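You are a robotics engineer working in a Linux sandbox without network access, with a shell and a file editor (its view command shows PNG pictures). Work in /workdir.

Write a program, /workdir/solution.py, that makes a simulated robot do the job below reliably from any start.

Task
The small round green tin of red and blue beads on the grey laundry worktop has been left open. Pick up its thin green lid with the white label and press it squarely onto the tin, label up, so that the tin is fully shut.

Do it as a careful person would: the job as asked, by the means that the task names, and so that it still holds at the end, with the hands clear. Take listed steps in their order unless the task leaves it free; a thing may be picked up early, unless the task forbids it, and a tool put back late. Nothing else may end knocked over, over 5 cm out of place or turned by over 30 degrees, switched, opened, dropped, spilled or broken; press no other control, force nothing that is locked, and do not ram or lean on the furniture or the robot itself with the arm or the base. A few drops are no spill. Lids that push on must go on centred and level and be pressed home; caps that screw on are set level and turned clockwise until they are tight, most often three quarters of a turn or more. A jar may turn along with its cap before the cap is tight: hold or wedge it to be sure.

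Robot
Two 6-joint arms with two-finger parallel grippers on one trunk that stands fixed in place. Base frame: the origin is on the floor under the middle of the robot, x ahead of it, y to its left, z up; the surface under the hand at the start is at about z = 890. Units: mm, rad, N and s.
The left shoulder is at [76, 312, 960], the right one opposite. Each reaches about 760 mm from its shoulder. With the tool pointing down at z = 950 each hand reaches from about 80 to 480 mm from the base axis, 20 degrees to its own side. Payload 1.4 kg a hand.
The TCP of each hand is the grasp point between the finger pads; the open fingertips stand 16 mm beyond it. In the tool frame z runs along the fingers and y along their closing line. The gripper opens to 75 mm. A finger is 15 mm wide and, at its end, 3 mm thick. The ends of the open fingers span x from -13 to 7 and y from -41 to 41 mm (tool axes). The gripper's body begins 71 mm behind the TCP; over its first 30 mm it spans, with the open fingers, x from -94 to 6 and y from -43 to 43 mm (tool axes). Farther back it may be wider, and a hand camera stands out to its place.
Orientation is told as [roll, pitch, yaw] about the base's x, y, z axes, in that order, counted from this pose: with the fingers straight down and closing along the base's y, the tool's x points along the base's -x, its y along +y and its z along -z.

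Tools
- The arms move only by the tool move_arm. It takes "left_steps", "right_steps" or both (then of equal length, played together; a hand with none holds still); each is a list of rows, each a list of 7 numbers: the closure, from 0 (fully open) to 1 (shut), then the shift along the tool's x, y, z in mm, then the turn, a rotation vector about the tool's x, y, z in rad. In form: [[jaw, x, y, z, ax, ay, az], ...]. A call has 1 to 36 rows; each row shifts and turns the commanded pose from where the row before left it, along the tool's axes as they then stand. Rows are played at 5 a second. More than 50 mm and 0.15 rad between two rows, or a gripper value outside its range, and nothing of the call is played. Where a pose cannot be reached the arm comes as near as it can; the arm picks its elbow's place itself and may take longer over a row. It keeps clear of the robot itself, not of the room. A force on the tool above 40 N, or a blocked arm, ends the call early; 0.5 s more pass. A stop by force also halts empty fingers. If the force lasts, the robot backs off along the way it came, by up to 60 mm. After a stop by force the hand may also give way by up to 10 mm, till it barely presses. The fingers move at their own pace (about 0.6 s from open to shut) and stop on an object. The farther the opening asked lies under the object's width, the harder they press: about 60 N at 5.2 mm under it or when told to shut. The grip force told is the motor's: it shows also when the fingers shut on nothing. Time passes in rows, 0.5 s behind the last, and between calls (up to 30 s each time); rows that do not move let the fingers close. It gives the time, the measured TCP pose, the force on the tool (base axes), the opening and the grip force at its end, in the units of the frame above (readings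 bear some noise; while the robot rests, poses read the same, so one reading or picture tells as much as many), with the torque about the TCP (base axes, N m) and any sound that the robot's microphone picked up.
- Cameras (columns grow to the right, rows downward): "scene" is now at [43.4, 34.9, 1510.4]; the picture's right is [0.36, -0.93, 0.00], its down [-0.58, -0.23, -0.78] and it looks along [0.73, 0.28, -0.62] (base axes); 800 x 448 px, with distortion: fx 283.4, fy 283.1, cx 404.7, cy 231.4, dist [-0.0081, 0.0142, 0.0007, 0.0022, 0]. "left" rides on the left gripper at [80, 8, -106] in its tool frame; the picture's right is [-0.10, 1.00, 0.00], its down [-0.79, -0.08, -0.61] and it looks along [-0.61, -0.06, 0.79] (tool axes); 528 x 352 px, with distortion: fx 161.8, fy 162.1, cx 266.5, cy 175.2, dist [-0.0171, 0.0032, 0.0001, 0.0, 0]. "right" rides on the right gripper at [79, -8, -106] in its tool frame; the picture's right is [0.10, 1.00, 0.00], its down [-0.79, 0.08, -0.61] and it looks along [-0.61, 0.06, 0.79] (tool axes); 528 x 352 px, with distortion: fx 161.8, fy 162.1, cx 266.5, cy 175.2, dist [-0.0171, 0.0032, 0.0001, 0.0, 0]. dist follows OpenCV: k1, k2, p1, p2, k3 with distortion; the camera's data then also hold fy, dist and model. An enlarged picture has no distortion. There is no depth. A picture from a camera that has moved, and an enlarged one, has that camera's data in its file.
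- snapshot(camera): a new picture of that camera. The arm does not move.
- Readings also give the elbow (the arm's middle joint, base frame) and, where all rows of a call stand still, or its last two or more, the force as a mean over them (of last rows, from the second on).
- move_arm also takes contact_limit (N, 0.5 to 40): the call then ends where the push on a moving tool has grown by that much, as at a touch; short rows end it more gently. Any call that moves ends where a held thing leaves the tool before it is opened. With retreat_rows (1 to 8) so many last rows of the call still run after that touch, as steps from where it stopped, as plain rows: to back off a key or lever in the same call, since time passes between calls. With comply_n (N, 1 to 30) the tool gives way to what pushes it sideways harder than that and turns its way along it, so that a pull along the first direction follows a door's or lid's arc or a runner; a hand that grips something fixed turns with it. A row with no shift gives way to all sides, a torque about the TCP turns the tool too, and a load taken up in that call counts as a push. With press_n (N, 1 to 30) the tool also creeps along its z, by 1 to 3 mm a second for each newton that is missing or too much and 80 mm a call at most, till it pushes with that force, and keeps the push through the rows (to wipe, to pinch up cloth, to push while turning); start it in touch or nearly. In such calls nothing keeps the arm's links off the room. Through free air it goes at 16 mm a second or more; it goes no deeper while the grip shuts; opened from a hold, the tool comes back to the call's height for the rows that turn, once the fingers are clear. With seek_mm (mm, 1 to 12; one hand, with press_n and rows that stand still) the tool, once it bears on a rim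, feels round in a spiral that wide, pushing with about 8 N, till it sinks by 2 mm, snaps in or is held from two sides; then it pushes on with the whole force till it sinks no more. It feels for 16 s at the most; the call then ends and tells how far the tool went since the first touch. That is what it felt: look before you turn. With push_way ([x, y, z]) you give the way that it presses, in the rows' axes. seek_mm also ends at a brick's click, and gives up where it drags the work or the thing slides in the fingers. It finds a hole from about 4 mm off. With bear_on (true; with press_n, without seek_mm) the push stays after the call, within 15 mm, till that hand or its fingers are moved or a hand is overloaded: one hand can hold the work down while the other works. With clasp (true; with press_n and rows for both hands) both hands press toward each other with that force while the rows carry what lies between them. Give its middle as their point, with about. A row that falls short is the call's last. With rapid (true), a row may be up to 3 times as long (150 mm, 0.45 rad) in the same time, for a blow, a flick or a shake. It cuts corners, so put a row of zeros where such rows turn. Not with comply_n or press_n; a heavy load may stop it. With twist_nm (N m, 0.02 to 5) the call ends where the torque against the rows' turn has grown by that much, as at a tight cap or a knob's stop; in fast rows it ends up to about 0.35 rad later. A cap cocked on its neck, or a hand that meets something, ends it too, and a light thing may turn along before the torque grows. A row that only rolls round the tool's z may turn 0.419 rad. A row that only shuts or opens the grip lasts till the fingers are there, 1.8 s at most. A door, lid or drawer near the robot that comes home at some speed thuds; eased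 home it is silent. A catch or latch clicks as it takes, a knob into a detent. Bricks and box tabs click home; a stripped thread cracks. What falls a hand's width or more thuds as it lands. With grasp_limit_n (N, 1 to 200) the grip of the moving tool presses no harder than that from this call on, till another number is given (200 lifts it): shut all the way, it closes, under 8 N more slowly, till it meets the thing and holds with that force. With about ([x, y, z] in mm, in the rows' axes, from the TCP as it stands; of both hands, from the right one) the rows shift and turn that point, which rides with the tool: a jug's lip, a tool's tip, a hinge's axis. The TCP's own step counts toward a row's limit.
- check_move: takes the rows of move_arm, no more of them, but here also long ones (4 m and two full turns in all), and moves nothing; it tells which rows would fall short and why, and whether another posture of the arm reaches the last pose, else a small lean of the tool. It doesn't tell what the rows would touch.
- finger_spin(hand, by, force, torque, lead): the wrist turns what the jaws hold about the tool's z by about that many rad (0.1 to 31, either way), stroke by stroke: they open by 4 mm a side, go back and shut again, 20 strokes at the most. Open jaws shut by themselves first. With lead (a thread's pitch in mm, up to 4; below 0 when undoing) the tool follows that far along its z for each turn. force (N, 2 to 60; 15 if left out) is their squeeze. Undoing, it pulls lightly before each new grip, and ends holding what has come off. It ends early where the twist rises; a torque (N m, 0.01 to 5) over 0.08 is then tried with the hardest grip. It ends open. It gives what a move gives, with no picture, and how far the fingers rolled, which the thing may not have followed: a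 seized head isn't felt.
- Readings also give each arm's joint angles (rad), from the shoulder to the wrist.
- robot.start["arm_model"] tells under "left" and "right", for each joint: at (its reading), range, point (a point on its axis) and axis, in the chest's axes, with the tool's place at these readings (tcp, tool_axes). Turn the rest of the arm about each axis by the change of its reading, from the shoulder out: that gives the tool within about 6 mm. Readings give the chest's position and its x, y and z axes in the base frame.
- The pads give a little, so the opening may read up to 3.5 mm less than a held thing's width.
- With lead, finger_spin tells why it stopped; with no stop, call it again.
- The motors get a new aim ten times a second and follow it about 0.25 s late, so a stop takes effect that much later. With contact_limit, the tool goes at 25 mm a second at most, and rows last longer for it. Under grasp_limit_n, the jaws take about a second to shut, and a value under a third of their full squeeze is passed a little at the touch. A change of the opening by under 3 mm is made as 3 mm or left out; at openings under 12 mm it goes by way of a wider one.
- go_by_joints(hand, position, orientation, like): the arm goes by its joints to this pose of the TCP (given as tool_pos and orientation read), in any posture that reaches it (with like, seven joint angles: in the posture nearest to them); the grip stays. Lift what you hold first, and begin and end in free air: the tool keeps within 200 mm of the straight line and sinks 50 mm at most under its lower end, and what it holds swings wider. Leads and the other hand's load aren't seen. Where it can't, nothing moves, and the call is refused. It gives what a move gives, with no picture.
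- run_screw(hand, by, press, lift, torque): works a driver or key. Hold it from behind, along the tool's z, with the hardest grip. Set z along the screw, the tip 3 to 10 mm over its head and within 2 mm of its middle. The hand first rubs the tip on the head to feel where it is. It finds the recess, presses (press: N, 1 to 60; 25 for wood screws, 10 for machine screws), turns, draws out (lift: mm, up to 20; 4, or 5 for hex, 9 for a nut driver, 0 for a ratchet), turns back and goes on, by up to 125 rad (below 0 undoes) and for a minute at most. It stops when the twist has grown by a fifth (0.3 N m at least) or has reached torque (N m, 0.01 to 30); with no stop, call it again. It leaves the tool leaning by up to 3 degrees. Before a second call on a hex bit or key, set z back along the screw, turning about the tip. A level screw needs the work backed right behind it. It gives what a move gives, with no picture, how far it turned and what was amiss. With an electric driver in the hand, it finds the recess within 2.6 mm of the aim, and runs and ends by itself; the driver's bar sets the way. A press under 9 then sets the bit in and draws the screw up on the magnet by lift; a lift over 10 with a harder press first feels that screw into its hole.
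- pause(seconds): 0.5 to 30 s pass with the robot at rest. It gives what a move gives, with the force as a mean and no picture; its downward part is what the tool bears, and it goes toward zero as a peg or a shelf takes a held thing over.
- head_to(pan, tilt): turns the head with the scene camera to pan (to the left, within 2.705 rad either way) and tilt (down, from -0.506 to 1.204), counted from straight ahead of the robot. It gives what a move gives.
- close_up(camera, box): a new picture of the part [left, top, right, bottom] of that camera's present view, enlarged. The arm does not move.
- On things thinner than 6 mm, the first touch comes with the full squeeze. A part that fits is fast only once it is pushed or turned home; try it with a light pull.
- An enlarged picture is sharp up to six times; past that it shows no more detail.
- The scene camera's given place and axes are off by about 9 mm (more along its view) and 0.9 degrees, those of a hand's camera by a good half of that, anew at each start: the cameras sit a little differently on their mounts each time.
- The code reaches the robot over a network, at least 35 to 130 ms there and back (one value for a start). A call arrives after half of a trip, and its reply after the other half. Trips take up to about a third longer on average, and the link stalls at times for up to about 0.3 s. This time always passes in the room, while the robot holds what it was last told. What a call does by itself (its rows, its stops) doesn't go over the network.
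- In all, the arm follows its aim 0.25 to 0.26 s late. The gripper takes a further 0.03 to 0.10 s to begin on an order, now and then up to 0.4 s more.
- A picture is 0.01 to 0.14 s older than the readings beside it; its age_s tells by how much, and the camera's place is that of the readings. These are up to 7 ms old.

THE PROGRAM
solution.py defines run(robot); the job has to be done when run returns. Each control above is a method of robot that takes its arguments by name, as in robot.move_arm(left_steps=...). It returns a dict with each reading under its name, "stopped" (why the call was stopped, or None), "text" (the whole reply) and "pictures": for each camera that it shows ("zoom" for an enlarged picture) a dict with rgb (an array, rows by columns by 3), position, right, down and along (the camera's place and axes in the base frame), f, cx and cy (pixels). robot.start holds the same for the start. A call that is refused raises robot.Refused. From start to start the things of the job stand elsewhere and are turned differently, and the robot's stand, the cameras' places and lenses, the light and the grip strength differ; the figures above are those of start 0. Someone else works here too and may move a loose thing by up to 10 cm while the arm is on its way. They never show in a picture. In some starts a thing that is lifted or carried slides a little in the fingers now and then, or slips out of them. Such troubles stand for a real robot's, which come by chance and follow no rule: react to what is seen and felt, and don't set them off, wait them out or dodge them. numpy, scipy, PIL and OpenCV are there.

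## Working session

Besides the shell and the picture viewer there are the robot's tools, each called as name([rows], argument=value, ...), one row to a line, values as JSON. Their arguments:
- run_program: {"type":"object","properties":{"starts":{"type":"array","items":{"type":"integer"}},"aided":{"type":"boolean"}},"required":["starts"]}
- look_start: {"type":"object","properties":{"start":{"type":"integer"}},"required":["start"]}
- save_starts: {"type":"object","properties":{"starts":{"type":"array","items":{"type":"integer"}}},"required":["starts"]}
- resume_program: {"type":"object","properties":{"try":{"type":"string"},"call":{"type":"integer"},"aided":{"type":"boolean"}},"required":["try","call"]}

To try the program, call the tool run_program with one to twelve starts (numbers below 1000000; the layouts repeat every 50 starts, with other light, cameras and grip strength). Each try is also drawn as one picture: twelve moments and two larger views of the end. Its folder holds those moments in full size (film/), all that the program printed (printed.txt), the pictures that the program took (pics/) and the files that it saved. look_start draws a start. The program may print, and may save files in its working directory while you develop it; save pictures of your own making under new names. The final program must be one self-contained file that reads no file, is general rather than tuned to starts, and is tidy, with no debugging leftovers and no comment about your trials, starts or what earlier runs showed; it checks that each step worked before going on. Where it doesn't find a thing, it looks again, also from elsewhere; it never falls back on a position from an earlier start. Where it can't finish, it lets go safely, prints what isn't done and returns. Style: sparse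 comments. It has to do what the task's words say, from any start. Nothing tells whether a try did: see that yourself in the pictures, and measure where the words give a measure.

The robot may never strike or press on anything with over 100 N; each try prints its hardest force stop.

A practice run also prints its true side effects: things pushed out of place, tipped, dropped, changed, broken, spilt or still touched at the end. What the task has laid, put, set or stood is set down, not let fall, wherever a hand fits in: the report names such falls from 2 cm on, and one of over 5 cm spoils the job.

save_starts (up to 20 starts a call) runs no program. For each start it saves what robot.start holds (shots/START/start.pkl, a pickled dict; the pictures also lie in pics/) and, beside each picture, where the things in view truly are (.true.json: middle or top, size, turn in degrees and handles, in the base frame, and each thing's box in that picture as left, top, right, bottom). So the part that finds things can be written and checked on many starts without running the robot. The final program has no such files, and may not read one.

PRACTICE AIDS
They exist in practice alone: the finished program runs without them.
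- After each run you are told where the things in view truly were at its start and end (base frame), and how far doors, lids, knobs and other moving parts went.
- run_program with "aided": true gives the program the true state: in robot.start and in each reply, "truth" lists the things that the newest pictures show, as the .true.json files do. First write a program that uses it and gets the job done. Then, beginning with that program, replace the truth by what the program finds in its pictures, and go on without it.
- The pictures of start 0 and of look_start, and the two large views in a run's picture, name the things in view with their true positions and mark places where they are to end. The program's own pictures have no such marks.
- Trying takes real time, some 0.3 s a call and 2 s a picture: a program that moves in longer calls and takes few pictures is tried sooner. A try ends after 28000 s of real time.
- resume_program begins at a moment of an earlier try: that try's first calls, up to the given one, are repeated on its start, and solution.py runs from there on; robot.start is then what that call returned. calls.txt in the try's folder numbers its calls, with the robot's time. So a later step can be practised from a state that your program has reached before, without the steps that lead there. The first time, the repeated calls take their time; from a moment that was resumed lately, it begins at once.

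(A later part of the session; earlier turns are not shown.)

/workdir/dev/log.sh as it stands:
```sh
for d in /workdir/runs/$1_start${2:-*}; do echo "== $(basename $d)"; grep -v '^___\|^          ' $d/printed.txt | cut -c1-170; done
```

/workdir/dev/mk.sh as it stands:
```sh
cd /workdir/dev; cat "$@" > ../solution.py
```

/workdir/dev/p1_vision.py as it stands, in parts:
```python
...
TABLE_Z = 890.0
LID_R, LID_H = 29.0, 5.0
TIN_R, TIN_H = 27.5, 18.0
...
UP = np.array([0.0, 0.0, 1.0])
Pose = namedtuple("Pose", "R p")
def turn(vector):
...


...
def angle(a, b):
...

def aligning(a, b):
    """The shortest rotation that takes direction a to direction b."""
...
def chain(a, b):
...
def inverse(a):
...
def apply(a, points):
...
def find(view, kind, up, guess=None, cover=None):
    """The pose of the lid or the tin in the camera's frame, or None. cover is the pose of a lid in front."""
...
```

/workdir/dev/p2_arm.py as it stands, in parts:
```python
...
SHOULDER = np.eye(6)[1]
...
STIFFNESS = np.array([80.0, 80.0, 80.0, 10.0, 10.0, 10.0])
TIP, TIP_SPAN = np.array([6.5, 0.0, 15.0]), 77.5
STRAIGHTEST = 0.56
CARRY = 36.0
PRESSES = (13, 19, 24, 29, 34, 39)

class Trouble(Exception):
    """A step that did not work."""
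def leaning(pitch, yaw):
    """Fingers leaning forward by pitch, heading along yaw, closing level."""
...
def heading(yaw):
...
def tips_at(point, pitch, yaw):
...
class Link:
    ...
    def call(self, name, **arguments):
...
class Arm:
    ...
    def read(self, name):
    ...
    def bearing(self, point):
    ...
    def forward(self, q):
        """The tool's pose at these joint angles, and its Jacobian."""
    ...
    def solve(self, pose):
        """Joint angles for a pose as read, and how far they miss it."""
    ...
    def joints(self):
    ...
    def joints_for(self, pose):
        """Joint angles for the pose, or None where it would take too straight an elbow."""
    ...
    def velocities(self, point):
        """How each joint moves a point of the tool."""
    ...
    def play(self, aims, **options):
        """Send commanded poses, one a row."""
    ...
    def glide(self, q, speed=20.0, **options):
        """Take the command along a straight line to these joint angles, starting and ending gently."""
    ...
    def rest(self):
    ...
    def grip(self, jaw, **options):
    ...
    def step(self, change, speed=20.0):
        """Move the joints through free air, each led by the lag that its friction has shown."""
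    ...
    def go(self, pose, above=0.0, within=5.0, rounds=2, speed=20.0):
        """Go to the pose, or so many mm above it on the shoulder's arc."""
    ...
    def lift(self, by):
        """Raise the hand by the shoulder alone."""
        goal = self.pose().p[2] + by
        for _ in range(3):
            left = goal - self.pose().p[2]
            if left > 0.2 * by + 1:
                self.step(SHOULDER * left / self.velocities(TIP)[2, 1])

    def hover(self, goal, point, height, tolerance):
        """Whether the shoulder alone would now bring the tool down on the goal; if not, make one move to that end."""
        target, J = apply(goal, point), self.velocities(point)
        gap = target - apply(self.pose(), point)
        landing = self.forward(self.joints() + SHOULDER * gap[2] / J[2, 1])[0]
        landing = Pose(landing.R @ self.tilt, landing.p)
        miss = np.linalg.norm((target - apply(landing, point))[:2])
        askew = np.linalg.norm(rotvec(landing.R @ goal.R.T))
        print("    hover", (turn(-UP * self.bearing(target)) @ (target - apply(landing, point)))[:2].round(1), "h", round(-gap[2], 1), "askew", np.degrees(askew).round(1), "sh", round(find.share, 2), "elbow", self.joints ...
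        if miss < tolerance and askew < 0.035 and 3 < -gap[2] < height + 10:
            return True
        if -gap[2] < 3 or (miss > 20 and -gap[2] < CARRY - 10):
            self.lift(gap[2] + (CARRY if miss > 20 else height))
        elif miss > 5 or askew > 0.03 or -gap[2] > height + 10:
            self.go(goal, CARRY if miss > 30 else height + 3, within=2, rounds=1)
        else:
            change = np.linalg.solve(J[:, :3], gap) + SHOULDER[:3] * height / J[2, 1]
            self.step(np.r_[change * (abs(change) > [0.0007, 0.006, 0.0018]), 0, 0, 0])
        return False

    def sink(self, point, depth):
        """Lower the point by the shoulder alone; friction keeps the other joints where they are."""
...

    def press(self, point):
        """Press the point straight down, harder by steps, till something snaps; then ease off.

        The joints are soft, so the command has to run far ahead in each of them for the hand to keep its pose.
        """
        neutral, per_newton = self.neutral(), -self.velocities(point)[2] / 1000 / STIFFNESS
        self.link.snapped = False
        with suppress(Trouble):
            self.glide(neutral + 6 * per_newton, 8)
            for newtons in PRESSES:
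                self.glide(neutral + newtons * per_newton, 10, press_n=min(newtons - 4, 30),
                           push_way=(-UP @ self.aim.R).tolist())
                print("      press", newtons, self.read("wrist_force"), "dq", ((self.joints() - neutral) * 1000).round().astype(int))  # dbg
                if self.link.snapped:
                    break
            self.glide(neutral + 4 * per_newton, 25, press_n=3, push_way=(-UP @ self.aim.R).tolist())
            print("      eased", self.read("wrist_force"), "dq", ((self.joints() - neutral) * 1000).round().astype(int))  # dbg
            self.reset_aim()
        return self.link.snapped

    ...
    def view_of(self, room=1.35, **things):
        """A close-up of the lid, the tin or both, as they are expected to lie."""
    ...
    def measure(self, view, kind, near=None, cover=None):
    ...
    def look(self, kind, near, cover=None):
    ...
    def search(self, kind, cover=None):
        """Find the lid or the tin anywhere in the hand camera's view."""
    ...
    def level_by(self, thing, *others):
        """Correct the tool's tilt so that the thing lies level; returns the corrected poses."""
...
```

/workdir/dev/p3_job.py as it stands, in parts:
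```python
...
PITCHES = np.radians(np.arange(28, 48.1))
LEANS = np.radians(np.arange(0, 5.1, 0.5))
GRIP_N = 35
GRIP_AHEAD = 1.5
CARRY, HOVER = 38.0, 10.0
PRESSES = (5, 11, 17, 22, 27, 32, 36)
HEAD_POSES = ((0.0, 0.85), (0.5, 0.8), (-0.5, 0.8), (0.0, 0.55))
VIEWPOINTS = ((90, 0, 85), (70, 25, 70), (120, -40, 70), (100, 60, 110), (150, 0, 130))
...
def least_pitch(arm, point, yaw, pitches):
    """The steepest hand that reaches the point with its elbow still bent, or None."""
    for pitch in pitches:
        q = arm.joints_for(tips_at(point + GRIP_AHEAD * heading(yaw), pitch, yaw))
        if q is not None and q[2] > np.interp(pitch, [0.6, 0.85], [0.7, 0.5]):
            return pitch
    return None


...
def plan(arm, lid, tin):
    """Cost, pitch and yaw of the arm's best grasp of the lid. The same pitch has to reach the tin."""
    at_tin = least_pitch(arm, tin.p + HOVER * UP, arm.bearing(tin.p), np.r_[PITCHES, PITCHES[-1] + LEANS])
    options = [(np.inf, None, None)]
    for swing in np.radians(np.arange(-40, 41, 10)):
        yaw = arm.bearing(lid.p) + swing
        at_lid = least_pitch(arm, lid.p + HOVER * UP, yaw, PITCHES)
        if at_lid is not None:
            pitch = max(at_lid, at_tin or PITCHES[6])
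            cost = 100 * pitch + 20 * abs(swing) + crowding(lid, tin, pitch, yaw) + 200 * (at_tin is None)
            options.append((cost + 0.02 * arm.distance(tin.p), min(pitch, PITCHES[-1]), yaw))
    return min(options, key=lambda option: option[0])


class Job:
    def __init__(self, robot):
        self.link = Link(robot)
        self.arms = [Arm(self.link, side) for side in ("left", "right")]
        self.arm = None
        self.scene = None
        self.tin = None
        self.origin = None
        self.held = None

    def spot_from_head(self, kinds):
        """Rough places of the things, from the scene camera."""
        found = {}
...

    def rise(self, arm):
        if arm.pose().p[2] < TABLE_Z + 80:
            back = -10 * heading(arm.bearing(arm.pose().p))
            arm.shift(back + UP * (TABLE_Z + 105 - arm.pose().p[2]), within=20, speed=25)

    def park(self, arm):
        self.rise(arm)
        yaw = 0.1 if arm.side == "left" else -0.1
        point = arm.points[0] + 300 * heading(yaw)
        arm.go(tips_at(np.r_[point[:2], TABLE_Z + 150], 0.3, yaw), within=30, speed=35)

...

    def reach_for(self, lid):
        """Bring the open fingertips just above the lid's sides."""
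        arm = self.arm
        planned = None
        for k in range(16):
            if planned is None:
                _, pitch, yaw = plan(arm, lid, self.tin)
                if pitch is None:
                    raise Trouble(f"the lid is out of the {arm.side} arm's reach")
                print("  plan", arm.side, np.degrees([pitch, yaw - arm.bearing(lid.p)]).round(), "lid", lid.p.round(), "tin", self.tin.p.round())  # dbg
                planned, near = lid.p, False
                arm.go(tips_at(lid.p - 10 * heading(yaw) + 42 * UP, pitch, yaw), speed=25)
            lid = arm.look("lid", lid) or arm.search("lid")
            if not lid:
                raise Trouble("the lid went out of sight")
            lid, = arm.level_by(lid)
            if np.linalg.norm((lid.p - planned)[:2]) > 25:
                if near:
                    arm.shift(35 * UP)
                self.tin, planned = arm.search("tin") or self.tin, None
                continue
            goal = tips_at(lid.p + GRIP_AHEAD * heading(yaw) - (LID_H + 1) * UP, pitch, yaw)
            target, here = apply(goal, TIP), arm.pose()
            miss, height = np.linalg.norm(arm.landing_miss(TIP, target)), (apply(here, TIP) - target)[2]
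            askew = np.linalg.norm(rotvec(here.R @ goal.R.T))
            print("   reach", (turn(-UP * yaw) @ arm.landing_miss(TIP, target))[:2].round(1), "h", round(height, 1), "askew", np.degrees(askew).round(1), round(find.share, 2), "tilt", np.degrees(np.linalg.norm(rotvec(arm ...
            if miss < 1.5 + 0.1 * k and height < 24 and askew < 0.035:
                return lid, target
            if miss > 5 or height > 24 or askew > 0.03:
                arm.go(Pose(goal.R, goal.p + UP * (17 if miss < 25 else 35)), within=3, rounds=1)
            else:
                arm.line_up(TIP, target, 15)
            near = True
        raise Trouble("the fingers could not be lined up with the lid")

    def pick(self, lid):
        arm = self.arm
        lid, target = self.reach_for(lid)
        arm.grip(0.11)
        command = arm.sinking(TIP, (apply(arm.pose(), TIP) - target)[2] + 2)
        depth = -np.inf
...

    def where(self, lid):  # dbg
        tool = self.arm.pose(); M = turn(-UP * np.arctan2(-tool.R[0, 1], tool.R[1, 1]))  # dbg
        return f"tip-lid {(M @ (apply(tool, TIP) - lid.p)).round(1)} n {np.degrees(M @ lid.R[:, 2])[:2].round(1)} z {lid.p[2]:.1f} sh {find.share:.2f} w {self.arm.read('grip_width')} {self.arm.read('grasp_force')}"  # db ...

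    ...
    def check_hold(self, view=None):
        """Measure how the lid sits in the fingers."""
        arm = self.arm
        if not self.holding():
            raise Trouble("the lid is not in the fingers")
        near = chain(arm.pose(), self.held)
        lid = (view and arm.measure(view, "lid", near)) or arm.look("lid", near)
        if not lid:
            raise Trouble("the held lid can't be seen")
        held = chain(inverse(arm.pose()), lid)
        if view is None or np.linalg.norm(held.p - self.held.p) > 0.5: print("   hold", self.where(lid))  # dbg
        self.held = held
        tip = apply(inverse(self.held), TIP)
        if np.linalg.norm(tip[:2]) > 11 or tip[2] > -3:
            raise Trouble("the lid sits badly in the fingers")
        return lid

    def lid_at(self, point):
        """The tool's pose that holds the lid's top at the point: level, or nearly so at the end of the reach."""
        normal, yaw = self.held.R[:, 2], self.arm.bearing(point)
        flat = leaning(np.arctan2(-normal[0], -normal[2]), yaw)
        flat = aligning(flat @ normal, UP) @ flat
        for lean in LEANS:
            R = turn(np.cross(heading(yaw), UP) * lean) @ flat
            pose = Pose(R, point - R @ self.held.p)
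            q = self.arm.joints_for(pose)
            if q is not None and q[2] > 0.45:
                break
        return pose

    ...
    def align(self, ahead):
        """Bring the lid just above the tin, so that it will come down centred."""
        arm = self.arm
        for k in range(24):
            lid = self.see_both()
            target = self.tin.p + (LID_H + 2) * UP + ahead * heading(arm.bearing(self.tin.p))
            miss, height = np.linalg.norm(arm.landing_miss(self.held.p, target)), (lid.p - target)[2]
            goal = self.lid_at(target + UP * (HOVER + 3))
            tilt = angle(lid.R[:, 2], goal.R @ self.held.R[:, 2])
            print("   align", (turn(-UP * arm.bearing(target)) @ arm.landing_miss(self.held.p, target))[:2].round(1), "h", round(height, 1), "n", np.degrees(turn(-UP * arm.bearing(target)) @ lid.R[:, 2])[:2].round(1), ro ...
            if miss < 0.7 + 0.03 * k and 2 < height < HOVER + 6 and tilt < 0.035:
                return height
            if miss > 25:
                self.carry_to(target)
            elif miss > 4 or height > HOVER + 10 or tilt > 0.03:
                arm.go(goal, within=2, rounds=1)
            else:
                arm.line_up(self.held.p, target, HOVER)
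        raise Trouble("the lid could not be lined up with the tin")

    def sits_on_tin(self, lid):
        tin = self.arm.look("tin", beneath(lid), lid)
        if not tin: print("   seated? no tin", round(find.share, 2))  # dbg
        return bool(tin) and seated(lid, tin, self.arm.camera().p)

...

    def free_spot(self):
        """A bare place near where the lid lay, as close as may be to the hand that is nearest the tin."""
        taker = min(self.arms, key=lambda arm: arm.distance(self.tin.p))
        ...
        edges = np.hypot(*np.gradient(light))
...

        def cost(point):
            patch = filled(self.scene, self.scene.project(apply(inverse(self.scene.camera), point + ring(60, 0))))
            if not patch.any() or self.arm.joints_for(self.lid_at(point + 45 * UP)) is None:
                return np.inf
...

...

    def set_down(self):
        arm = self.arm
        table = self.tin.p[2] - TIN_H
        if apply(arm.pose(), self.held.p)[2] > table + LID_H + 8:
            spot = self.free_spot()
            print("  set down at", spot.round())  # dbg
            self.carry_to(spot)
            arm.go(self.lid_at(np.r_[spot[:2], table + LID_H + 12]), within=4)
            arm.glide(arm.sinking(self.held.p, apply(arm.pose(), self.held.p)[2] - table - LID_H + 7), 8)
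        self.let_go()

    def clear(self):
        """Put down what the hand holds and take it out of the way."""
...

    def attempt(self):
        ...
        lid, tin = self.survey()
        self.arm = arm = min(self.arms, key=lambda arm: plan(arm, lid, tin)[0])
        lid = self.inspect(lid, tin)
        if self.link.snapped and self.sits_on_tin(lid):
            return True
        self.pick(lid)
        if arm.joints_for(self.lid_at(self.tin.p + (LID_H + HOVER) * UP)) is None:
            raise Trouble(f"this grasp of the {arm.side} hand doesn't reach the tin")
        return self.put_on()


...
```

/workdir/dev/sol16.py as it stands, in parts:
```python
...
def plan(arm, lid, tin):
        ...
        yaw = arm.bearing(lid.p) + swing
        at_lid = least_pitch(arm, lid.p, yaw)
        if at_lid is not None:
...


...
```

```bash
cd /workdir/dev; python - <<'EOF'
s=open('p2_arm.py').read()
def sub(a,b,new):
    global s
    i=s.index(a); j=s.index(b,i); s=s[:i]+new+s[j:]
s=s.replace("CARRY = 36.0\n","")
s=s.replace('''    def hover(self, goal, point, height, tolerance):
        """Whether the shoulder alone would now bring the tool down on the goal; if not, make one move to that end."""
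''','''    def hover(self, goal, point, height, travel, tolerance):
        """Whether the shoulder alone would now bring the tool down on the goal; if not, make one move to that end.

        Small moves end at the given height above the goal, long ones go at the travel height.
        """
''')
s=s.replace('''        if -gap[2] < 3 or (miss > 20 and -gap[2] < CARRY - 10):
            self.lift(gap[2] + (CARRY if miss > 20 else height))
        elif miss > 5 or askew > 0.03 or -gap[2] > height + 10:
            self.go(goal, CARRY if miss > 30 else height + 3, within=2, rounds=1)
''','''        if miss > 25:
            self.lift(gap[2] + travel)
            self.go(goal, travel, rounds=1)
        elif -gap[2] < 3:
            self.lift(gap[2] + height)
        elif miss > 5 or askew > 0.03 or -gap[2] > height + 10:
            self.go(goal, height + 3, within=2, rounds=1)
''')
s=s.replace("if left > 0.2 * by + 1:","if left > 0.15 * abs(by) + 3:")
open('p2_arm.py','w').write(s)

s=open('p3_job.py').read()
s=s.replace("CARRY, HOVER = 38.0, 10.0\nPRESSES = (5, 11, 17, 22, 27, 32, 36)\n","CARRY = 36.0\n")
s=s.replace("np.arange(0, 5.1, 0.5)","np.arange(0, 7.1, 0.5)")
s=s.replace("if q is not None and q[2] > np.interp(pitch, [0.6, 0.85], [0.7, 0.5]):","if q is not None and q[2] > np.interp(pitch, [0.6, 0.85], [0.78, 0.66]):")
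s=s.replace("least_pitch(arm, tin.p + HOVER * UP,","least_pitch(arm, tin.p,")
s=s.replace("least_pitch(arm, lid.p + HOVER * UP,","least_pitch(arm, lid.p,")
sub("    def rise","    def park",'''    def rise(self, arm):
        arm.lift(TABLE_Z + 100 - arm.pose().p[2])

''')
sub("    def reach_for","    def where",'''    def reach_for(self, lid):
        """Bring the open fingertips just above the lid's sides."""
        arm = self.arm
        planned = None
        for k in range(18):
            if planned is None:
                _, pitch, yaw = plan(arm, lid, self.tin)
                if pitch is None:
                    raise Trouble(f"the lid is out of the {arm.side} arm's reach")
                print("  plan", arm.side, np.degrees([pitch, yaw - arm.bearing(lid.p)]).round(), "lid", lid.p.round(), "tin", self.tin.p.round())  # dbg
                planned = lid.p
                arm.go(tips_at(lid.p - 10 * heading(yaw), pitch - 0.04, yaw), CARRY + 4, speed=25)
            lid = arm.look("lid", lid) or arm.search("lid")
            if not lid:
                raise Trouble("the lid went out of sight")
            lid, = arm.level_by(lid)
            if np.linalg.norm((lid.p - planned)[:2]) > 25:
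                arm.lift(lid.p[2] + CARRY - apply(arm.pose(), TIP)[2])
                self.tin, planned = arm.search("tin") or self.tin, None
                continue
            goal = tips_at(lid.p + GRIP_AHEAD * heading(yaw) - (LID_H + 1) * UP, pitch, yaw)
            if arm.hover(goal, TIP, 15, CARRY + 4, 1.5 + 0.1 * k):
                return lid
        raise Trouble("the fingers could not be lined up with the lid")

    def pick(self, lid):
        arm = self.arm
        lid = self.reach_for(lid)
        arm.grip(0.11)
        depth = (lid.p - apply(arm.pose(), TIP))[2]
        command = arm.sink(TIP, LID_H + 3 - depth)
        for _ in range(5):
            expected, lid = lid, arm.look("lid", lid)
            if not lid or np.linalg.norm((lid.p - expected.p)[:2]) > 8:
                raise Trouble("the lid is not between the fingers")
            before, depth = depth, (lid.p - apply(arm.pose(), TIP)) @ lid.R[:, 2]
            print("   down", self.where(lid), "F", arm.read("wrist_force"))  # dbg
            if depth > LID_H + 0.5 or LID_H - 1.5 < depth < before + 0.2:
                break
            command = command + 0.006 * SHOULDER
            arm.glide(command, 8)
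        self.origin = lid.p
        self.held = chain(inverse(arm.pose()), lid)
        arm.grip(1.0, grasp_limit_n=GRIP_N)
        self.check_hold()
        self.lift_to_carry()
        self.check_hold()

''')
sub("    def lid_at","    def sits_on_tin",'''    def held_lid(self):
        return chain(self.arm.pose(), self.held)

    def lid_at(self, point):
        """The tool's pose that holds the lid's top at the point: level, or nearly so at the end of the reach."""
        normal, yaw = self.held.R[:, 2], self.arm.bearing(point)
        flat = leaning(np.arctan2(-normal[0], -normal[2]), yaw)
        flat = aligning(flat @ normal, UP) @ flat
        for lean in LEANS:
            R = turn(np.cross(heading(yaw), UP) * lean) @ flat
            pose = Pose(R, point - R @ self.held.p)
            q = self.arm.joints_for(pose)
            if q is not None and q[2] > STRAIGHTEST + 0.05:
                break
        return pose

    def lift_to_carry(self):
        """Raise the lid above the tin and whatever else stands about, and no higher."""
        self.arm.lift(self.tin.p[2] - TIN_H + CARRY + LID_H - self.held_lid().p[2])

    def carry_to(self, point, **options):
        self.lift_to_carry()
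        self.arm.go(self.lid_at(np.r_[point[:2], self.tin.p[2] + LID_H]), CARRY - TIN_H, **options)

    def see_both(self):
        """Measure the held lid and the tin below it; a tin that has been moved is sought anew."""
        arm = self.arm
        for away in (None, (0, 0), (-50, 50), (-50, -50)):
            if away:
                self.carry_to(self.tin.p + turn(UP * arm.bearing(self.tin.p)) @ (*away, 0))
            view = arm.view_of(lid=self.held_lid(), tin=self.tin)
            lid = self.check_hold(view)
            tin = arm.measure(view, "tin", self.tin, lid) or arm.search("tin", lid)
            if tin:
                self.tin, = arm.level_by(tin)
                return
            print("   tin not seen", round(find.share, 2))  # dbg
        raise Trouble("the tin went out of sight")

    def align(self, ahead):
        """Bring the lid just above the tin, so that it will come down centred."""
        arm = self.arm
        for k in range(24):
            self.see_both()
            goal = self.lid_at(self.tin.p + (LID_H + 2) * UP + ahead * heading(arm.bearing(self.tin.p)))
            if arm.hover(goal, self.held.p, 11, CARRY - TIN_H - 2, 0.7 + 0.03 * k):
                print("   lean", np.degrees(angle(goal.R @ self.held.R[:, 2], UP)).round(1), "pitch", np.degrees(angle(goal.R[:, 2], -UP)).round(1), "tin", self.tin.p.round())  # dbg
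                return
        raise Trouble("the lid could not be lined up with the tin")

''')
sub("    def press(self","    def free_spot",'''    def lower_onto(self, z):
        self.arm.sink(self.held.p, self.held_lid().p[2] - LID_H - z + 2)
        self.arm.rest()

    def let_go(self):
        self.arm.grip(0.0)
        self.held = None
        self.arm.lift(22)

    def put_on(self):
        """Set the lid on the tin and press it home. Without a snap, a light pull tells whether it holds."""
        arm = self.arm
        self.carry_to(self.tin.p)
        for ahead in (0, 0, -1.2, 1.2):
            self.align(ahead)
            self.lower_onto(self.tin.p[2])
            self.sits_on_tin(self.check_hold())  # dbg
            if not arm.press(self.held.p):
                arm.lift(14)
                if not self.sits_on_tin(self.check_hold()):
                    continue
                self.lower_onto(self.tin.p[2] - 3)
            self.fastened = True
            lid = self.held_lid()
            self.let_go()
            lid = arm.look("lid", lid)
            return bool(lid) and self.sits_on_tin(lid)
        raise Trouble("the lid did not snap home")

''')
sub("    def set_down","    def clear",'''    def set_down(self):
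        arm = self.arm
        table = self.tin.p[2] - TIN_H
        if self.held_lid().p[2] > table + LID_H + 8:
            spot = self.free_spot()
            print("  set down at", spot.round())  # dbg
            self.carry_to(spot)
            arm.go(self.lid_at(np.r_[spot[:2], table + LID_H]), 12, within=4)
            self.lower_onto(table - 5)
        self.let_go()

''')
s=s.replace("self.lid_at(point + 45 * UP)","self.lid_at(point + TIN_H * UP)")
s=s.replace("        near = chain(arm.pose(), self.held)\n","        near = self.held_lid()\n")
s=s.replace("        self.held = None\n\n    def spot","        self.held = None\n        self.fastened = False\n\n    def spot")
s=s.replace("if self.link.snapped and self.sits_on_tin(lid):","if (self.fastened or self.link.snapped) and self.sits_on_tin(lid):")
s=s.replace("""        if arm.joints_for(self.lid_at(self.tin.p + (LID_H + HOVER) * UP)) is None:
            raise Trouble(f"this grasp of the {arm.side} hand doesn't reach the tin")
""","")
s=s.replace("self.arm = arm = min(","self.arm = min(")
open('p3_job.py','w').write(s)
EOF
sed -i 's/for _ in range(2):\n        try/X/' p3_job.py; sh mk.sh p1_vision.py p2_arm.py p3_job.py; python -c "import lib"; tail -32 p3_job.py
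```

```text
                    self.park(self.arm)
                self.arm = self.held = None
                return
            except Trouble as trouble:
                print(f"While clearing away: {trouble}.")

    def attempt(self):
        """One go at the whole job; true if the tin is then shut."""
        lid, tin = self.survey()
        self.arm = min(self.arms, key=lambda arm: plan(arm, lid, tin)[0])
        lid = self.inspect(lid, tin)
        if (self.fastened or self.link.snapped) and self.sits_on_tin(lid):
            return True
        self.pick(lid)
        return self.put_on()


def run(robot):
    job = Job(robot)
    for _ in range(2):
        try:
            shut = job.attempt()
        except Trouble as trouble:
            shut = False
            print(f"Starting over: {trouble}.")
        job.clear()
        if shut:
            print("The lid has snapped home and the tin is shut.")
            print(" " * 2000 + ".")  # dbg
            return
    print("Not done: the lid could not be pressed home on the tin.")
    print(" " * 2000 + ".")  # dbg
```

run_program(starts=[4,6,13])

```text
start 4: the program ran to its end; ended at 156 s after 169 calls; force stops 0; side effects: none; picture: runs/023_start4/film.png
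truly, at the start (base frame, mm): small notions tin middle [628.0, 6.0, 899.0], turned 97.0 degrees; thimble middle [517.0, -200.0, 900.0], turned 90.0 degrees; sock middle [547.0, 395.0, 895.0], its own corners (two of the hem, then the upper outer ends) [[699.0, 513.0, 899.0], [497.0, 470.0, 892.0], [432.0, 232.0, 893.0], [511.0, 218.0, 894.0]], the middle of its top edge [576.0, 438.0, 892.0], 100% lying open; laundry capsule middle [795.0, -183.0, 898.0], turned 151.0 degrees; laundry capsule middle [793.0, -122.0, 899.0], turned 131.0 degrees; washing machine program dial middle [296.0, -95.0, 776.0], turned to -0.0 degrees (shut 0.0, open 315.0); notions tin lid middle [470.0, 70.0, 892.0], turned 90.0 degrees; laundry capsule middle [800.0, -57.0, 898.0], turned 111.0 degrees; laundry capsule middle [793.0, 0.0, 899.0], turned 90.0 degrees
truly, at the end (base frame, mm): small notions tin middle [628.0, 5.0, 899.0], turned 97.0 degrees; thimble middle [517.0, -200.0, 900.0], turned 90.0 degrees; washing machine start button middle [304.0, -355.0, 760.0], slid to -0.0 (shut 0.0, open 2.0); washing machine power button middle [304.0, -250.0, 760.0], slid to -0.0 (shut 0.0, open 2.0); sock middle [547.0, 395.0, 895.0], its own corners (two of the hem, then the upper outer ends) [[699.0, 513.0, 899.0], [497.0, 470.0, 892.0], [432.0, 232.0, 893.0], [511.0, 218.0, 894.0]], the middle of its top edge [576.0, 438.0, 892.0], 100% lying open; washing machine program dial middle [296.0, -95.0, 776.0], turned to -0.0 degrees (shut 0.0, open 315.0); notions tin lid middle [468.0, 71.0, 892.0], turned 94.0 degrees
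truly, parts that move: washing machine program dial turns from 0 (shut) to 315 (open) degrees: -0 at the start, -0 to -0 on the way, -0 at the end; washing machine power button slides from 0 (shut) to 2 (open) mm: -0 at the start, -0 to -0 on the way, -0 at the end; washing machine start button slides from 0 (shut) to 2 (open) mm: -0 at the start, -0 to -0 on the way, -0 at the end; washing machine soap drawer slides from 0 (shut) to 200 (open) mm: 0 at the start, 0 to 0 on the way, 0 at the end; washer water valve turns from 0 (shut) to 90 (open) degrees: 0 at the start, 0 to 0 on the way, 0 at the end
-0.1] z 927.2 sh 0.51 w 57.4 35.2
   seated? along -1.4 side 1.2 w -11.4 tilt 1.1 0.79
    hover [-3.   1.2] h 10.0 askew 0.2 sh 0.8 elbow 0.68
    hover [0.2 1. ] h 14.4 askew 0.4 sh 0.77 elbow 0.71
    hover [1.2 1.2] h 15.0 askew 0.7 sh 0.82 elbow 0.7
    hover [-0.5  1.3] h 11.5 askew 0.8 sh 0.77 elbow 0.66
    hover [2.5 1.2] h 4.4 askew 1.0 sh 0.58 elbow 0.69
Starting over: the held lid can't be seen.
  set down at [469.  71. 897.]
Not done: the lid could not be pressed home on the tin.
                                                                                                                                                                                                                                                                                                                                                                                                                                                                                                                                                                                                                                                                                                                                                                                                                                                                                                                                                                                                                                                                                                                                                                                                                                                                                                                                          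                                                                                                                                                                                                                                                                                                                                                                                                                                                                                                                                                                                                                                                                                                                                      .

start 6: the program ran to its end; ended at 150 s after 153 calls; force stops 0; side effects: tin beads was pushed out of place; picture: runs/023_start6/film.png
truly, at the start (base frame, mm): small notions tin middle [649.0, 17.0, 899.0], turned 102.0 degrees; washing machine power button middle [354.0, -300.0, 760.0], slid to -0.0 (shut 0.0, open 2.0); washing machine start button middle [354.0, -405.0, 760.0], slid to -0.0 (shut 0.0, open 2.0); washing machine program dial middle [346.0, -145.0, 776.0], turned to -0.0 degrees (shut 0.0, open 315.0); thimble middle [567.0, -250.0, 900.0], turned 90.0 degrees; sock middle [597.0, 345.0, 895.0], its own corners (two of the hem, then the upper outer ends) [[749.0, 463.0, 899.0], [547.0, 420.0, 892.0], [482.0, 182.0, 893.0], [561.0, 168.0, 894.0]], the middle of its top edge [626.0, 388.0, 892.0], 100% lying open; washing machine soap drawer middle [437.0, 36.0, 770.0], slid to 0.0 (shut 0.0, open 200.0); notions tin lid middle [520.0, 20.0, 892.0], turned 90.0 degrees; right laundry door middle [377.0, 425.0, 476.0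], turned to 0.0 degrees (shut 0.0, open 90.0)
truly, at the end (base frame, mm): small notions tin middle [534.0, 11.0, 899.0], turned 96.0 degrees; washing machine power button middle [354.0, -300.0, 760.0], slid to -0.0 (shut 0.0, open 2.0); washing machine start button middle [354.0, -405.0, 760.0], slid to -0.0 (shut 0.0, open 2.0); washing machine program dial middle [346.0, -145.0, 776.0], turned to -0.0 degrees (shut 0.0, open 315.0); thimble middle [567.0, -250.0, 900.0], turned 90.0 degrees; sock middle [597.0, 345.0, 895.0], its own corners (two of the hem, then the upper outer ends) [[749.0, 463.0, 899.0], [547.0, 420.0, 892.0], [482.0, 182.0, 893.0], [561.0, 168.0, 894.0]], the middle of its top edge [626.0, 388.0, 892.0], 100% lying open; washing machine soap drawer middle [437.0, 36.0, 770.0], slid to 0.0 (shut 0.0, open 200.0); notions tin lid middle [534.0, 11.0, 911.0], turned 101.0 degrees
truly, parts that move: washing machine power button slides from 0 (shut) to 2 (open) mm: -0 at the start, -0 to -0 on the way, -0 at the end; washing machine start button slides from 0 (shut) to 2 (open) mm: -0 at the start, -0 to -0 on the way, -0 at the end; washing machine program dial turns from 0 (shut) to 315 (open) degrees: -0 at the start, -0 to -0 on the way, -0 at the end; washing machine soap drawer slides from 0 (shut) to 200 (open) mm: 0 at the start, 0 to 0 on the way, 0 at the end; right laundry door turns from 0 (shut) to 90 (open) degrees: 0 at the start, 0 to 0 on the way, 0 at the end; washer water valve turns from 0 (shut) to 90 (open) degrees: 0 at the start, 0 to 0 on the way, 0 at the end
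n [-0.   0.8] z 907.1 sh 0.58 w 57.5 34.3
   hold tip-lid [-1.1 -0.2 -4.8] n [-3.   0.6] z 935.2 sh 0.67 w 57.5 34.5
    hover [-0.7 16.6] h 13.0 askew 1.9 sh 0.86 elbow 0.76
    hover [-0.2  1.3] h 14.3 askew 0.2 sh 0.84 elbow 0.71
    hover [1.6 0.8] h 6.9 askew 0.3 sh 0.7 elbow 0.73
    hover [-1.3  0.4] h 20.6 askew 0.2 sh 0.87 elbow 0.71
Starting over: the held lid can't be seen.
  set down at [516.  14. 906.]
   # 131.7 heard: snap
Not done: the lid could not be pressed home on the tin.
                                                                                                                                                                                                                                                                                                                                                                                                                                                                                                                                                                                                                                                                                                                                                                                                                                                                                                                                                                                                                                                                                                                                                                                                                                                                                                                                                                                                                                                                                                                                                                                                                                                                                                                                                                                                                                                                                                                                                                              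                                                                                                  .

start 13: the program ran to its end; ended at 89 s after 87 calls; force stops 0; side effects: none; picture: runs/023_start13/film.png
truly, at the start (base frame, mm): small notions tin middle [641.0, -37.0, 899.0], turned 71.0 degrees; washing machine power button middle [404.0, -350.0, 760.0], slid to -0.0 (shut 0.0, open 2.0); washing machine program dial middle [396.0, -195.0, 776.0], turned to -0.0 degrees (shut 0.0, open 315.0); washing machine start button middle [404.0, -455.0, 760.0], slid to -0.0 (shut 0.0, open 2.0); thimble middle [617.0, -300.0, 900.0], turned 90.0 degrees; sock middle [647.0, 295.0, 895.0], its own corners (two of the hem, then the upper outer ends) [[799.0, 413.0, 899.0], [597.0, 370.0, 892.0], [532.0, 132.0, 893.0], [611.0, 118.0, 894.0]], the middle of its top edge [676.0, 338.0, 892.0], 100% lying open; washing machine soap drawer middle [487.0, -14.0, 770.0], slid to 0.0 (shut 0.0, open 200.0); notions tin lid middle [570.0, -30.0, 892.0], turned 90.0 degrees; right laundry door middle [427.0, 375.0, 476.0], turned to 0.0 degrees (shut 0.0, open 90.0)
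truly, at the end (base frame, mm): small notions tin middle [646.0, -34.0, 899.0], turned 70.0 degrees; washing machine power button middle [404.0, -350.0, 760.0], slid to -0.0 (shut 0.0, open 2.0); thimble middle [617.0, -300.0, 900.0], turned 90.0 degrees; washing machine program dial middle [396.0, -195.0, 776.0], turned to -0.0 degrees (shut 0.0, open 315.0); washing machine start button middle [404.0, -455.0, 760.0], slid to -0.0 (shut 0.0, open 2.0); sock middle [647.0, 295.0, 895.0], its own corners (two of the hem, then the upper outer ends) [[799.0, 413.0, 899.0], [597.0, 370.0, 892.0], [532.0, 132.0, 893.0], [611.0, 118.0, 894.0]], the middle of its top edge [676.0, 338.0, 892.0], 100% lying open; washing machine soap drawer middle [487.0, -14.0, 770.0], slid to 0.0 (shut 0.0, open 200.0); right laundry door middle [427.0, 375.0, 476.0], turned to 0.0 degrees (shut 0.0, open 90.0); notions tin lid middle [646.0, -34.0, 911.0], turned 79.0 degrees
truly, parts that move: washing machine power button slides from 0 (shut) to 2 (open) mm: -0 at the start, -0 to -0 on the way, -0 at the end; washing machine program dial turns from 0 (shut) to 315 (open) degrees: -0 at the start, -0 to -0 on the way, -0 at the end; washing machine start button slides from 0 (shut) to 2 (open) mm: -0 at the start, -0 to -0 on the way, -0 at the end; washing machine soap drawer slides from 0 (shut) to 200 (open) mm: 0 at the start, 0 to 0 on the way, 0 at the end; right laundry door turns from 0 (shut) to 90 (open) degrees: 0 at the start, 0 to 0 on the way, 0 at the end; washer water valve turns from 0 (shut) to 90 (open) degrees: 0 at the start, 0 to 0 on the way, 0 at the end
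[ 3.4 -1.5] h 4.9 askew 0.5 sh 0.64 elbow 0.76
    hover [ 0.  -0.5] h 16.2 askew 0.5 sh 0.84 elbow 0.72
   lean 0.0 pitch 44.1 tin [641. -35. 913.]
   hold tip-lid [-1.6  0.1 -5.2] n [-0.2 -0.1] z 919.6 sh 0.75 w 57.3 31.9
   seated? along 2.3 side 0.1 w -0.7 tilt 0.4 0.6
   # 72.6 heard: snap
   # 72.6 stopped in row 11 (right hand): the arm was blocked; the commanded pose is now the measured one
   seated? along 3.9 side -0.1 w 0.8 tilt 0.9 0.8
The lid has snapped home and the tin is shut.
                                                                                                                                                                                                                                                                                                                                                                                                                                                                                                                                                                                                                                                                                                                                                                                                                                                                                                                                                                                                                                                                                                                                                                                                                                                                                                                                                                                                                                                                                                                                                                                                                                                                                                                                                                                                                                                                                                                                                                              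                                                                                                  .
```

```bash
cd /workdir/dev; sh log.sh 023
```

```text
== 023_start13
  scene tin [659. -36. 908.] 0.88
  scene lid [588. -28. 895.] 0.9
  mount [ 0.8  4.4 -3. ] 0.03
  mount [ 0.9  4.4 -3. ] 0.02
  plan right [44.  0.] lid [565. -36. 903.] tin [642. -44. 910.]
    hover [18.   4.8] h 44.0 askew 4.2 sh 0.93 elbow 1.37
    hover [0.1 2.3] h 19.2 askew 0.2 sh 0.89 elbow 1.35
    hover [0.1 2.3] h 14.8 askew 0.5 sh 0.88 elbow 1.35
    hover [0.2 1.2] h 15.3 askew 0.7 sh 0.89 elbow 1.35
   down tip-lid [ 2.1 -0.7 -4.9] n [0.1 0.1] z 900.0 sh 0.77 w 66.9 0.2 F [-2.1 -0.8  1.6]
   down tip-lid [ 2.  -0.7 -5.2] n [0.1 0.2] z 900.0 sh 0.74 w 66.9 0.2 F [-3.9 -1.9  1.3]
   down tip-lid [ 2.1 -0.7 -5.2] n [0.1 0.1] z 899.8 sh 0.75 w 66.9 0.0 F [-4.2 -2.7  1.7]
   hold tip-lid [-1.6  0.1 -5.2] n [0.1 0.1] z 900.0 sh 0.73 w 57.3 32.3
   hold tip-lid [-1.5  0.1 -5.3] n [-3.3  0.1] z 931.4 sh 0.77 w 57.3 31.5
    hover [2.2 8.8] h 12.7 askew 1.0 sh 0.82 elbow 0.81
    hover [0.2 6.5] h 12.3 askew 0.7 sh 0.83 elbow 0.75
    hover [ 0.3 -1.4] h 12.4 askew 0.3 sh 0.79 elbow 0.75
    hover [ 0.4 -1.4] h 12.5 askew 0.3 sh 0.81 elbow 0.75
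    hover [ 0.8 -1.4] h 12.5 askew 0.3 sh 0.8 elbow 0.75
    hover [-2.6 -0.8] h 25.8 askew 0.1 sh 0.88 elbow 0.71
    hover [-1.2 -1.1] h 10.9 askew 0.4 sh 0.8 elbow 0.75
    hover [ 3.4 -1.5] h 4.9 askew 0.5 sh 0.64 elbow 0.76
    hover [ 0.  -0.5] h 16.2 askew 0.5 sh 0.84 elbow 0.72
   lean 0.0 pitch 44.1 tin [641. -35. 913.]
   hold tip-lid [-1.6  0.1 -5.2] n [-0.2 -0.1] z 919.6 sh 0.75 w 57.3 31.9
   seated? along 2.3 side 0.1 w -0.7 tilt 0.4 0.6
   # 72.6 heard: snap
   # 72.6 stopped in row 11 (right hand): the arm was blocked; the commanded pose is now the measured one
   seated? along 3.9 side -0.1 w 0.8 tilt 0.9 0.8
The lid has snapped home and the tin is shut.
== 023_start4
  scene tin [604. -13. 908.] 0.92
  scene lid [452.  52. 895.] 0.91
  mount [-2.4  6.4  8.2] 0.23
  mount [-2.4  6.4  8.2] 0.26
  plan right [47.  0.] lid [466.  65. 903.] tin [630.   2. 909.]
    hover [16.8 -1.8] h 45.8 askew 3.7 sh 0.92 elbow 1.57
    hover [2.3 3.8] h 15.8 askew 0.5 sh 0.85 elbow 1.58
    hover [-2.4  3.9] h 16.4 askew 0.6 sh 0.88 elbow 1.56
    hover [-0.1 -0.1] h 13.1 askew 0.9 sh 0.85 elbow 1.56
   down tip-lid [-0.7  0.3 -4.5] n [0.1 0. ] z 897.6 sh 0.71 w 67.0 0.0 F [-3.1 -3.6  2.9]
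   down tip-lid [-0.6  0.3 -4.5] n [0.1 0. ] z 897.4 sh 0.73 w 67.0 0.1 F [-4.5 -4.3  2.5]
   hold tip-lid [-1.8 -0.  -3.8] n [0.  0.1] z 897.1 sh 0.62 w 57.4 32.2
   hold tip-lid [-1.7 -0.  -3.8] n [-3.4  0.2] z 930.6 sh 0.52 w 57.4 32.8
    hover [1.9 3.3] h 16.5 askew 0.3 sh 0.81 elbow 0.78
    hover [-0.3  3.3] h 16.7 askew 0.6 sh 0.81 elbow 0.79
Starting over: the held lid can't be seen.
  set down at [468.  70. 897.]
  scene tin [605. -13. 908.] 0.9
  scene lid [452.  55. 895.] 0.91
  plan right [47.  0.] lid [466.  68. 903.] tin [627.   3. 911.]
    hover [15.9 -1.4] h 44.1 askew 3.3 sh 0.94 elbow 1.57
    hover [-0.5  1. ] h 19.3 askew 0.1 sh 0.88 elbow 1.56
   down tip-lid [ 4.7 -1.1 -4.7] n [0.2 0. ] z 897.2 sh 0.73 w 65.9 0.0 F [-5.2 -4.9  0.1]
   down tip-lid [ 4.7 -1.1 -4.6] n [ 0.2 -0. ] z 897.2 sh 0.72 w 65.9 0.1 F [-2.  -1.4  2.9]
   hold tip-lid [ 4.8  0.1 -4.7] n [0.1 0.1] z 897.3 sh 0.71 w 57.4 35.2
   hold tip-lid [ 4.3  0.  -4.3] n [-3.7  0.2] z 931.9 sh 0.56 w 57.4 34.8
    hover [2.7 2.2] h 18.9 askew 0.5 sh 0.83 elbow 0.74
    hover [-1.5  2.9] h 13.5 askew 0.5 sh 0.8 elbow 0.7
   tin not seen 0.45
    hover [2.2 0.5] h 12.5 askew 0.4 sh 0.76 elbow 0.73
    hover [1.7 0.5] h 15.7 askew 0.6 sh 0.79 elbow 0.72
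    hover [0.1 0.7] h 11.5 askew 0.3 sh 0.78 elbow 0.7
   lean 0.0 pitch 47.4 tin [627.   7. 909.]
   hold tip-lid [ 4.9  0.2 -4.7] n [ 0.1 -0.2] z 917.2 sh 0.54 w 57.4 35.3
   seated? along 4.0 side 1.4 w -2.6 tilt 1.1 0.68
   # 114.0 stopped in row 11 (right hand): the arm was blocked; the commanded pose is now the measured one
   hold tip-lid [ 4.3  0.  -4.5] n [-1.2 -0.1] z 927.2 sh 0.51 w 57.4 35.2
   seated? along -1.4 side 1.2 w -11.4 tilt 1.1 0.79
    hover [-3.   1.2] h 10.0 askew 0.2 sh 0.8 elbow 0.68
    hover [0.2 1. ] h 14.4 askew 0.4 sh 0.77 elbow 0.71
    hover [1.2 1.2] h 15.0 askew 0.7 sh 0.82 elbow 0.7
    hover [-0.5  1.3] h 11.5 askew 0.8 sh 0.77 elbow 0.66
    hover [2.5 1.2] h 4.4 askew 1.0 sh 0.58 elbow 0.69
Starting over: the held lid can't be seen.
  set down at [469.  71. 897.]
Not done: the lid could not be pressed home on the tin.
== 023_start6
  scene lid [508.  29. 895.] 0.91
  scene tin [639.  25. 908.] 0.91
  mount [ 3.2 -4.2  1.7] 0.58
  mount [ 3.2 -4.2  1.7] 0.57
  plan left [46.  0.] lid [509.  15. 905.] tin [638.  -0. 914.]
    hover [16.1  2.6] h 36.5 askew 3.9 sh 0.9 elbow 1.69
    hover [-5.3 -0. ] h 21.2 askew 0.5 sh 0.9 elbow 1.66
    hover [ 1.  -2.2] h 12.7 askew 0.5 sh 0.89 elbow 1.68
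    hover [ 0.1 -1.2] h 14.2 askew 0.4 sh 0.9 elbow 1.68
   down tip-lid [ 2.7  0.8 -4.5] n [0.1 0.2] z 906.2 sh 0.78 w 67.0 0.2 F [-5.8  3.5  0.9]
   down tip-lid [ 2.7  0.8 -4.5] n [0.1 0.2] z 906.2 sh 0.77 w 67.0 0.0 F [-2.6  0.9  2.6]
   hold tip-lid [ 2.9 -0.  -4.5] n [0.1 0. ] z 906.4 sh 0.68 w 58.5 33.8
   hold tip-lid [ 3.  -0.  -4.3] n [-3.3  0. ] z 938.9 sh 0.71 w 58.5 33.9
    hover [ 1.9 15.5] h 11.1 askew 1.7 sh 0.81 elbow 0.71
    hover [ 1.2 -1.4] h 13.1 askew 0.3 sh 0.82 elbow 0.67
    hover [-2.  -1.1] h 11.7 askew 0.5 sh 0.82 elbow 0.65
    hover [ 2.9 -1.2] h 3.3 askew 0.7 sh 0.6 elbow 0.69
    hover [-1.1  0.2] h 20.3 askew 0.4 sh 0.89 elbow 0.66
    hover [0.5 0.2] h 5.0 askew 0.4 sh 0.75 elbow 0.67
   lean 0.0 pitch 46.0 tin [646.  11. 920.]
   hold tip-lid [ 2.7 -0.  -4.5] n [-0.2 -0.3] z 927.9 sh 0.66 w 58.5 33.7
   seated? along 3.7 side 0.5 w -2.3 tilt 1.1 0.71
   # 62.3 stopped in row 11 (left hand): the arm was blocked; the commanded pose is now the measured one
   hold tip-lid [ 3.   0.  -4.5] n [-1. -0.] z 938.9 sh 0.56 w 58.5 34.0
   seated? along 4.1 side -0.1 w -9.9 tilt 0.7 0.73
    hover [ 1.4 -0.1] h 9.8 askew 0.1 sh 0.79 elbow 0.7
Starting over: the held lid can't be seen.
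  set down at [514.  15. 906.]
  scene lid [509.  28. 895.] 0.91
  scene tin [645.  23. 908.] 0.9
  plan left [47.  0.] lid [510.  11. 905.] tin [644.  -3. 914.]
    hover [15.9  5.1] h 36.7 askew 3.8 sh 0.91 elbow 1.7
    hover [1.3 2.1] h 14.6 askew 0.3 sh 0.89 elbow 1.7
    hover [0.5 0.5] h 15.4 askew 0.3 sh 0.89 elbow 1.7
   down tip-lid [ 3.1 -0.4 -4.9] n [0.2 0.1] z 906.7 sh 0.71 w 66.0 0.1 F [-3.   2.5  0.6]
   down tip-lid [ 3.1 -0.4 -4.9] n [0.1 0.1] z 906.4 sh 0.66 w 66.0 0.1 F [-5.1  3.   2.4]
   hold tip-lid [-1.2 -0.3 -4.8] n [-0.   0.8] z 907.1 sh 0.58 w 57.5 34.3
   hold tip-lid [-1.1 -0.2 -4.8] n [-3.   0.6] z 935.2 sh 0.67 w 57.5 34.5
    hover [-0.7 16.6] h 13.0 askew 1.9 sh 0.86 elbow 0.76
    hover [-0.2  1.3] h 14.3 askew 0.2 sh 0.84 elbow 0.71
    hover [1.6 0.8] h 6.9 askew 0.3 sh 0.7 elbow 0.73
    hover [-1.3  0.4] h 20.6 askew 0.2 sh 0.87 elbow 0.71
Starting over: the held lid can't be seen.
  set down at [516.  14. 906.]
   # 131.7 heard: snap
Not done: the lid could not be pressed home on the tin.
```

```bash
cd /workdir/dev; cat > x8.py <<'EOF'

def run(robot):
    job = Job(robot); arm = job.arms[1]
    yaw = -0.1
    base = arm.points[0] * [1, 1, 0] + [0, 0, 925]
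    r, pitch = 640, np.radians(47)
    arm.go(tips_at(base + r * heading(yaw), pitch, yaw), 20, speed=30)
    rng = np.random.default_rng(1)
    def state():
        p = apply(arm.pose(), TIP) - arm.points[0]
        return np.array([np.linalg.norm(p), p[2]])
    rho0, z0 = state()
    for mode in ("elbow", "cart", "cartlead"):
        print(mode)
        for k in range(14):
            want = rng.uniform(0.7, 3) * (np.sign(rho0 - state()[0]) if abs(rho0 - state()[0]) > 1 else rng.choice([-1, 1]))
            s0, q0, J = state(), arm.joints(), arm.velocities(TIP)
            gap = want * heading(yaw) + (z0 - s0[1]) * UP
            if mode == "elbow":
                change = np.linalg.solve(J[:, :3], gap)
                change = np.r_[change * (abs(change) > [0.0007, 0.006, 0.0018]), 0, 0, 0]
                arm.step(change)
            elif mode == "cartlead":
                change = np.linalg.solve(arm.forward(q0)[1], np.r_[want * heading(yaw), 0, 0, 0]) + SHOULDER * gap[2] / J[2, 1]
                change = change * (abs(change) > 0.002)
                arm.step(change)
            else:
                change = np.linalg.solve(arm.forward(q0)[1], np.r_[want * heading(yaw), 0, 0, 0]) + SHOULDER * gap[2] / J[2, 1]
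                arm.glide(arm.solve(arm.aim)[0] + change)
            s1 = state(); q1 = arm.joints()
            arm.link.call("pause", seconds=0.5)
            print(f" want {want:.1f} err {s1[0]-s0[0]-want:.1f} z {s1[1]-z0:.1f} later {(state()-s1).round(1)} q {q1[2]:.2f}", (change[1:4] * 1000).round().astype(int), ((q1 - q0)[1:4] * 1000).round().astype(int), "lag", ((arm.solve(arm.aim)[0] - q1)[1:4] * 1000).round().astype(int))
    arm.grip(1.0, grasp_limit_n=30)
    arm.go(tips_at(base + r * heading(yaw), pitch, yaw), 0)
    arm.sink(TIP, 45); arm.rest()
    neutral, per = arm.neutral(), -arm.velocities(TIP)[2] / 1000 / STIFFNESS
    for n in (20, 30, 38, 46):
        ramp = n * (1 - np.cos(np.linspace(0, np.pi, 15)[1:])) / 2
        try:
            arm.play([arm.forward(neutral + x * per)[0] for x in np.r_[ramp, [n] * 4, n - ramp]])
            print(n, "through", arm.read("tool_pos"), arm.link.readings["clock"])
        except Trouble as t: print(n, t)
    print(" " * 2000 + ".")
EOF
sh mk.sh p1_vision.py p2_arm.py p3_job.py x8.py
```

```text
(no output)
```

run_program(starts=[4])

```text
start 4: the program ran to its end; ended at 122 s after 108 calls; force stops 0; side effects: none; picture: runs/024_start4/film.png
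truly, at the start (base frame, mm): small notions tin middle [628.0, 6.0, 899.0], turned 97.0 degrees; thimble middle [517.0, -200.0, 900.0], turned 90.0 degrees; sock middle [547.0, 395.0, 895.0], its own corners (two of the hem, then the upper outer ends) [[699.0, 513.0, 899.0], [497.0, 470.0, 892.0], [432.0, 232.0, 893.0], [511.0, 218.0, 894.0]], the middle of its top edge [576.0, 438.0, 892.0], 100% lying open; laundry capsule middle [795.0, -183.0, 898.0], turned 151.0 degrees; laundry capsule middle [793.0, -122.0, 899.0], turned 131.0 degrees; washing machine program dial middle [296.0, -95.0, 776.0], turned to -0.0 degrees (shut 0.0, open 315.0); notions tin lid middle [470.0, 70.0, 892.0], turned 90.0 degrees; laundry capsule middle [800.0, -57.0, 898.0], turned 111.0 degrees; laundry capsule middle [793.0, 0.0, 899.0], turned 90.0 degrees
truly, at the end (base frame, mm): small notions tin middle [628.0, 6.0, 899.0], turned 97.0 degrees; laundry capsule middle [795.0, -183.0, 898.0], turned 151.0 degrees; thimble middle [517.0, -200.0, 900.0], turned 90.0 degrees; laundry capsule middle [793.0, -122.0, 899.0], turned 131.0 degrees; laundry capsule middle [800.0, -57.0, 898.0], turned 111.0 degrees; sock middle [547.0, 395.0, 895.0], its own corners (two of the hem, then the upper outer ends) [[699.0, 513.0, 899.0], [497.0, 470.0, 892.0], [432.0, 232.0, 893.0], [511.0, 218.0, 894.0]], the middle of its top edge [576.0, 438.0, 892.0], 100% lying open; laundry capsule middle [793.0, 0.0, 899.0], turned 90.0 degrees
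truly, parts that move: washing machine program dial turns from 0 (shut) to 315 (open) degrees: -0 at the start, -0 to -0 on the way, -0 at the end
ded pose is now the measured one
38 the right arm did not finish a move (stopped in row 12 (right hand): the arm was blocked (hand on something outside); the commanded pose is now the measured one)
   # 120.8 stopped in row 10 (right hand): the arm was blocked (hand on something outside); the commanded pose is now the measured one
46 the right arm did not finish a move (stopped in row 10 (right hand): the arm was blocked (hand on something outside); the commanded pose is now the measured one)
                                                                                                                                                                                                                                                                                                                                                                                                                                                                                                                                                                                                                                                                                                                                                                                                                                                                                                                                                                                                                                                                                                                                                                                                                                                                                                                                                                                                                                                                                                                                                                                                                                                                                                                                                                                                                          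                                                                                                                                                                                                                                                      .
```

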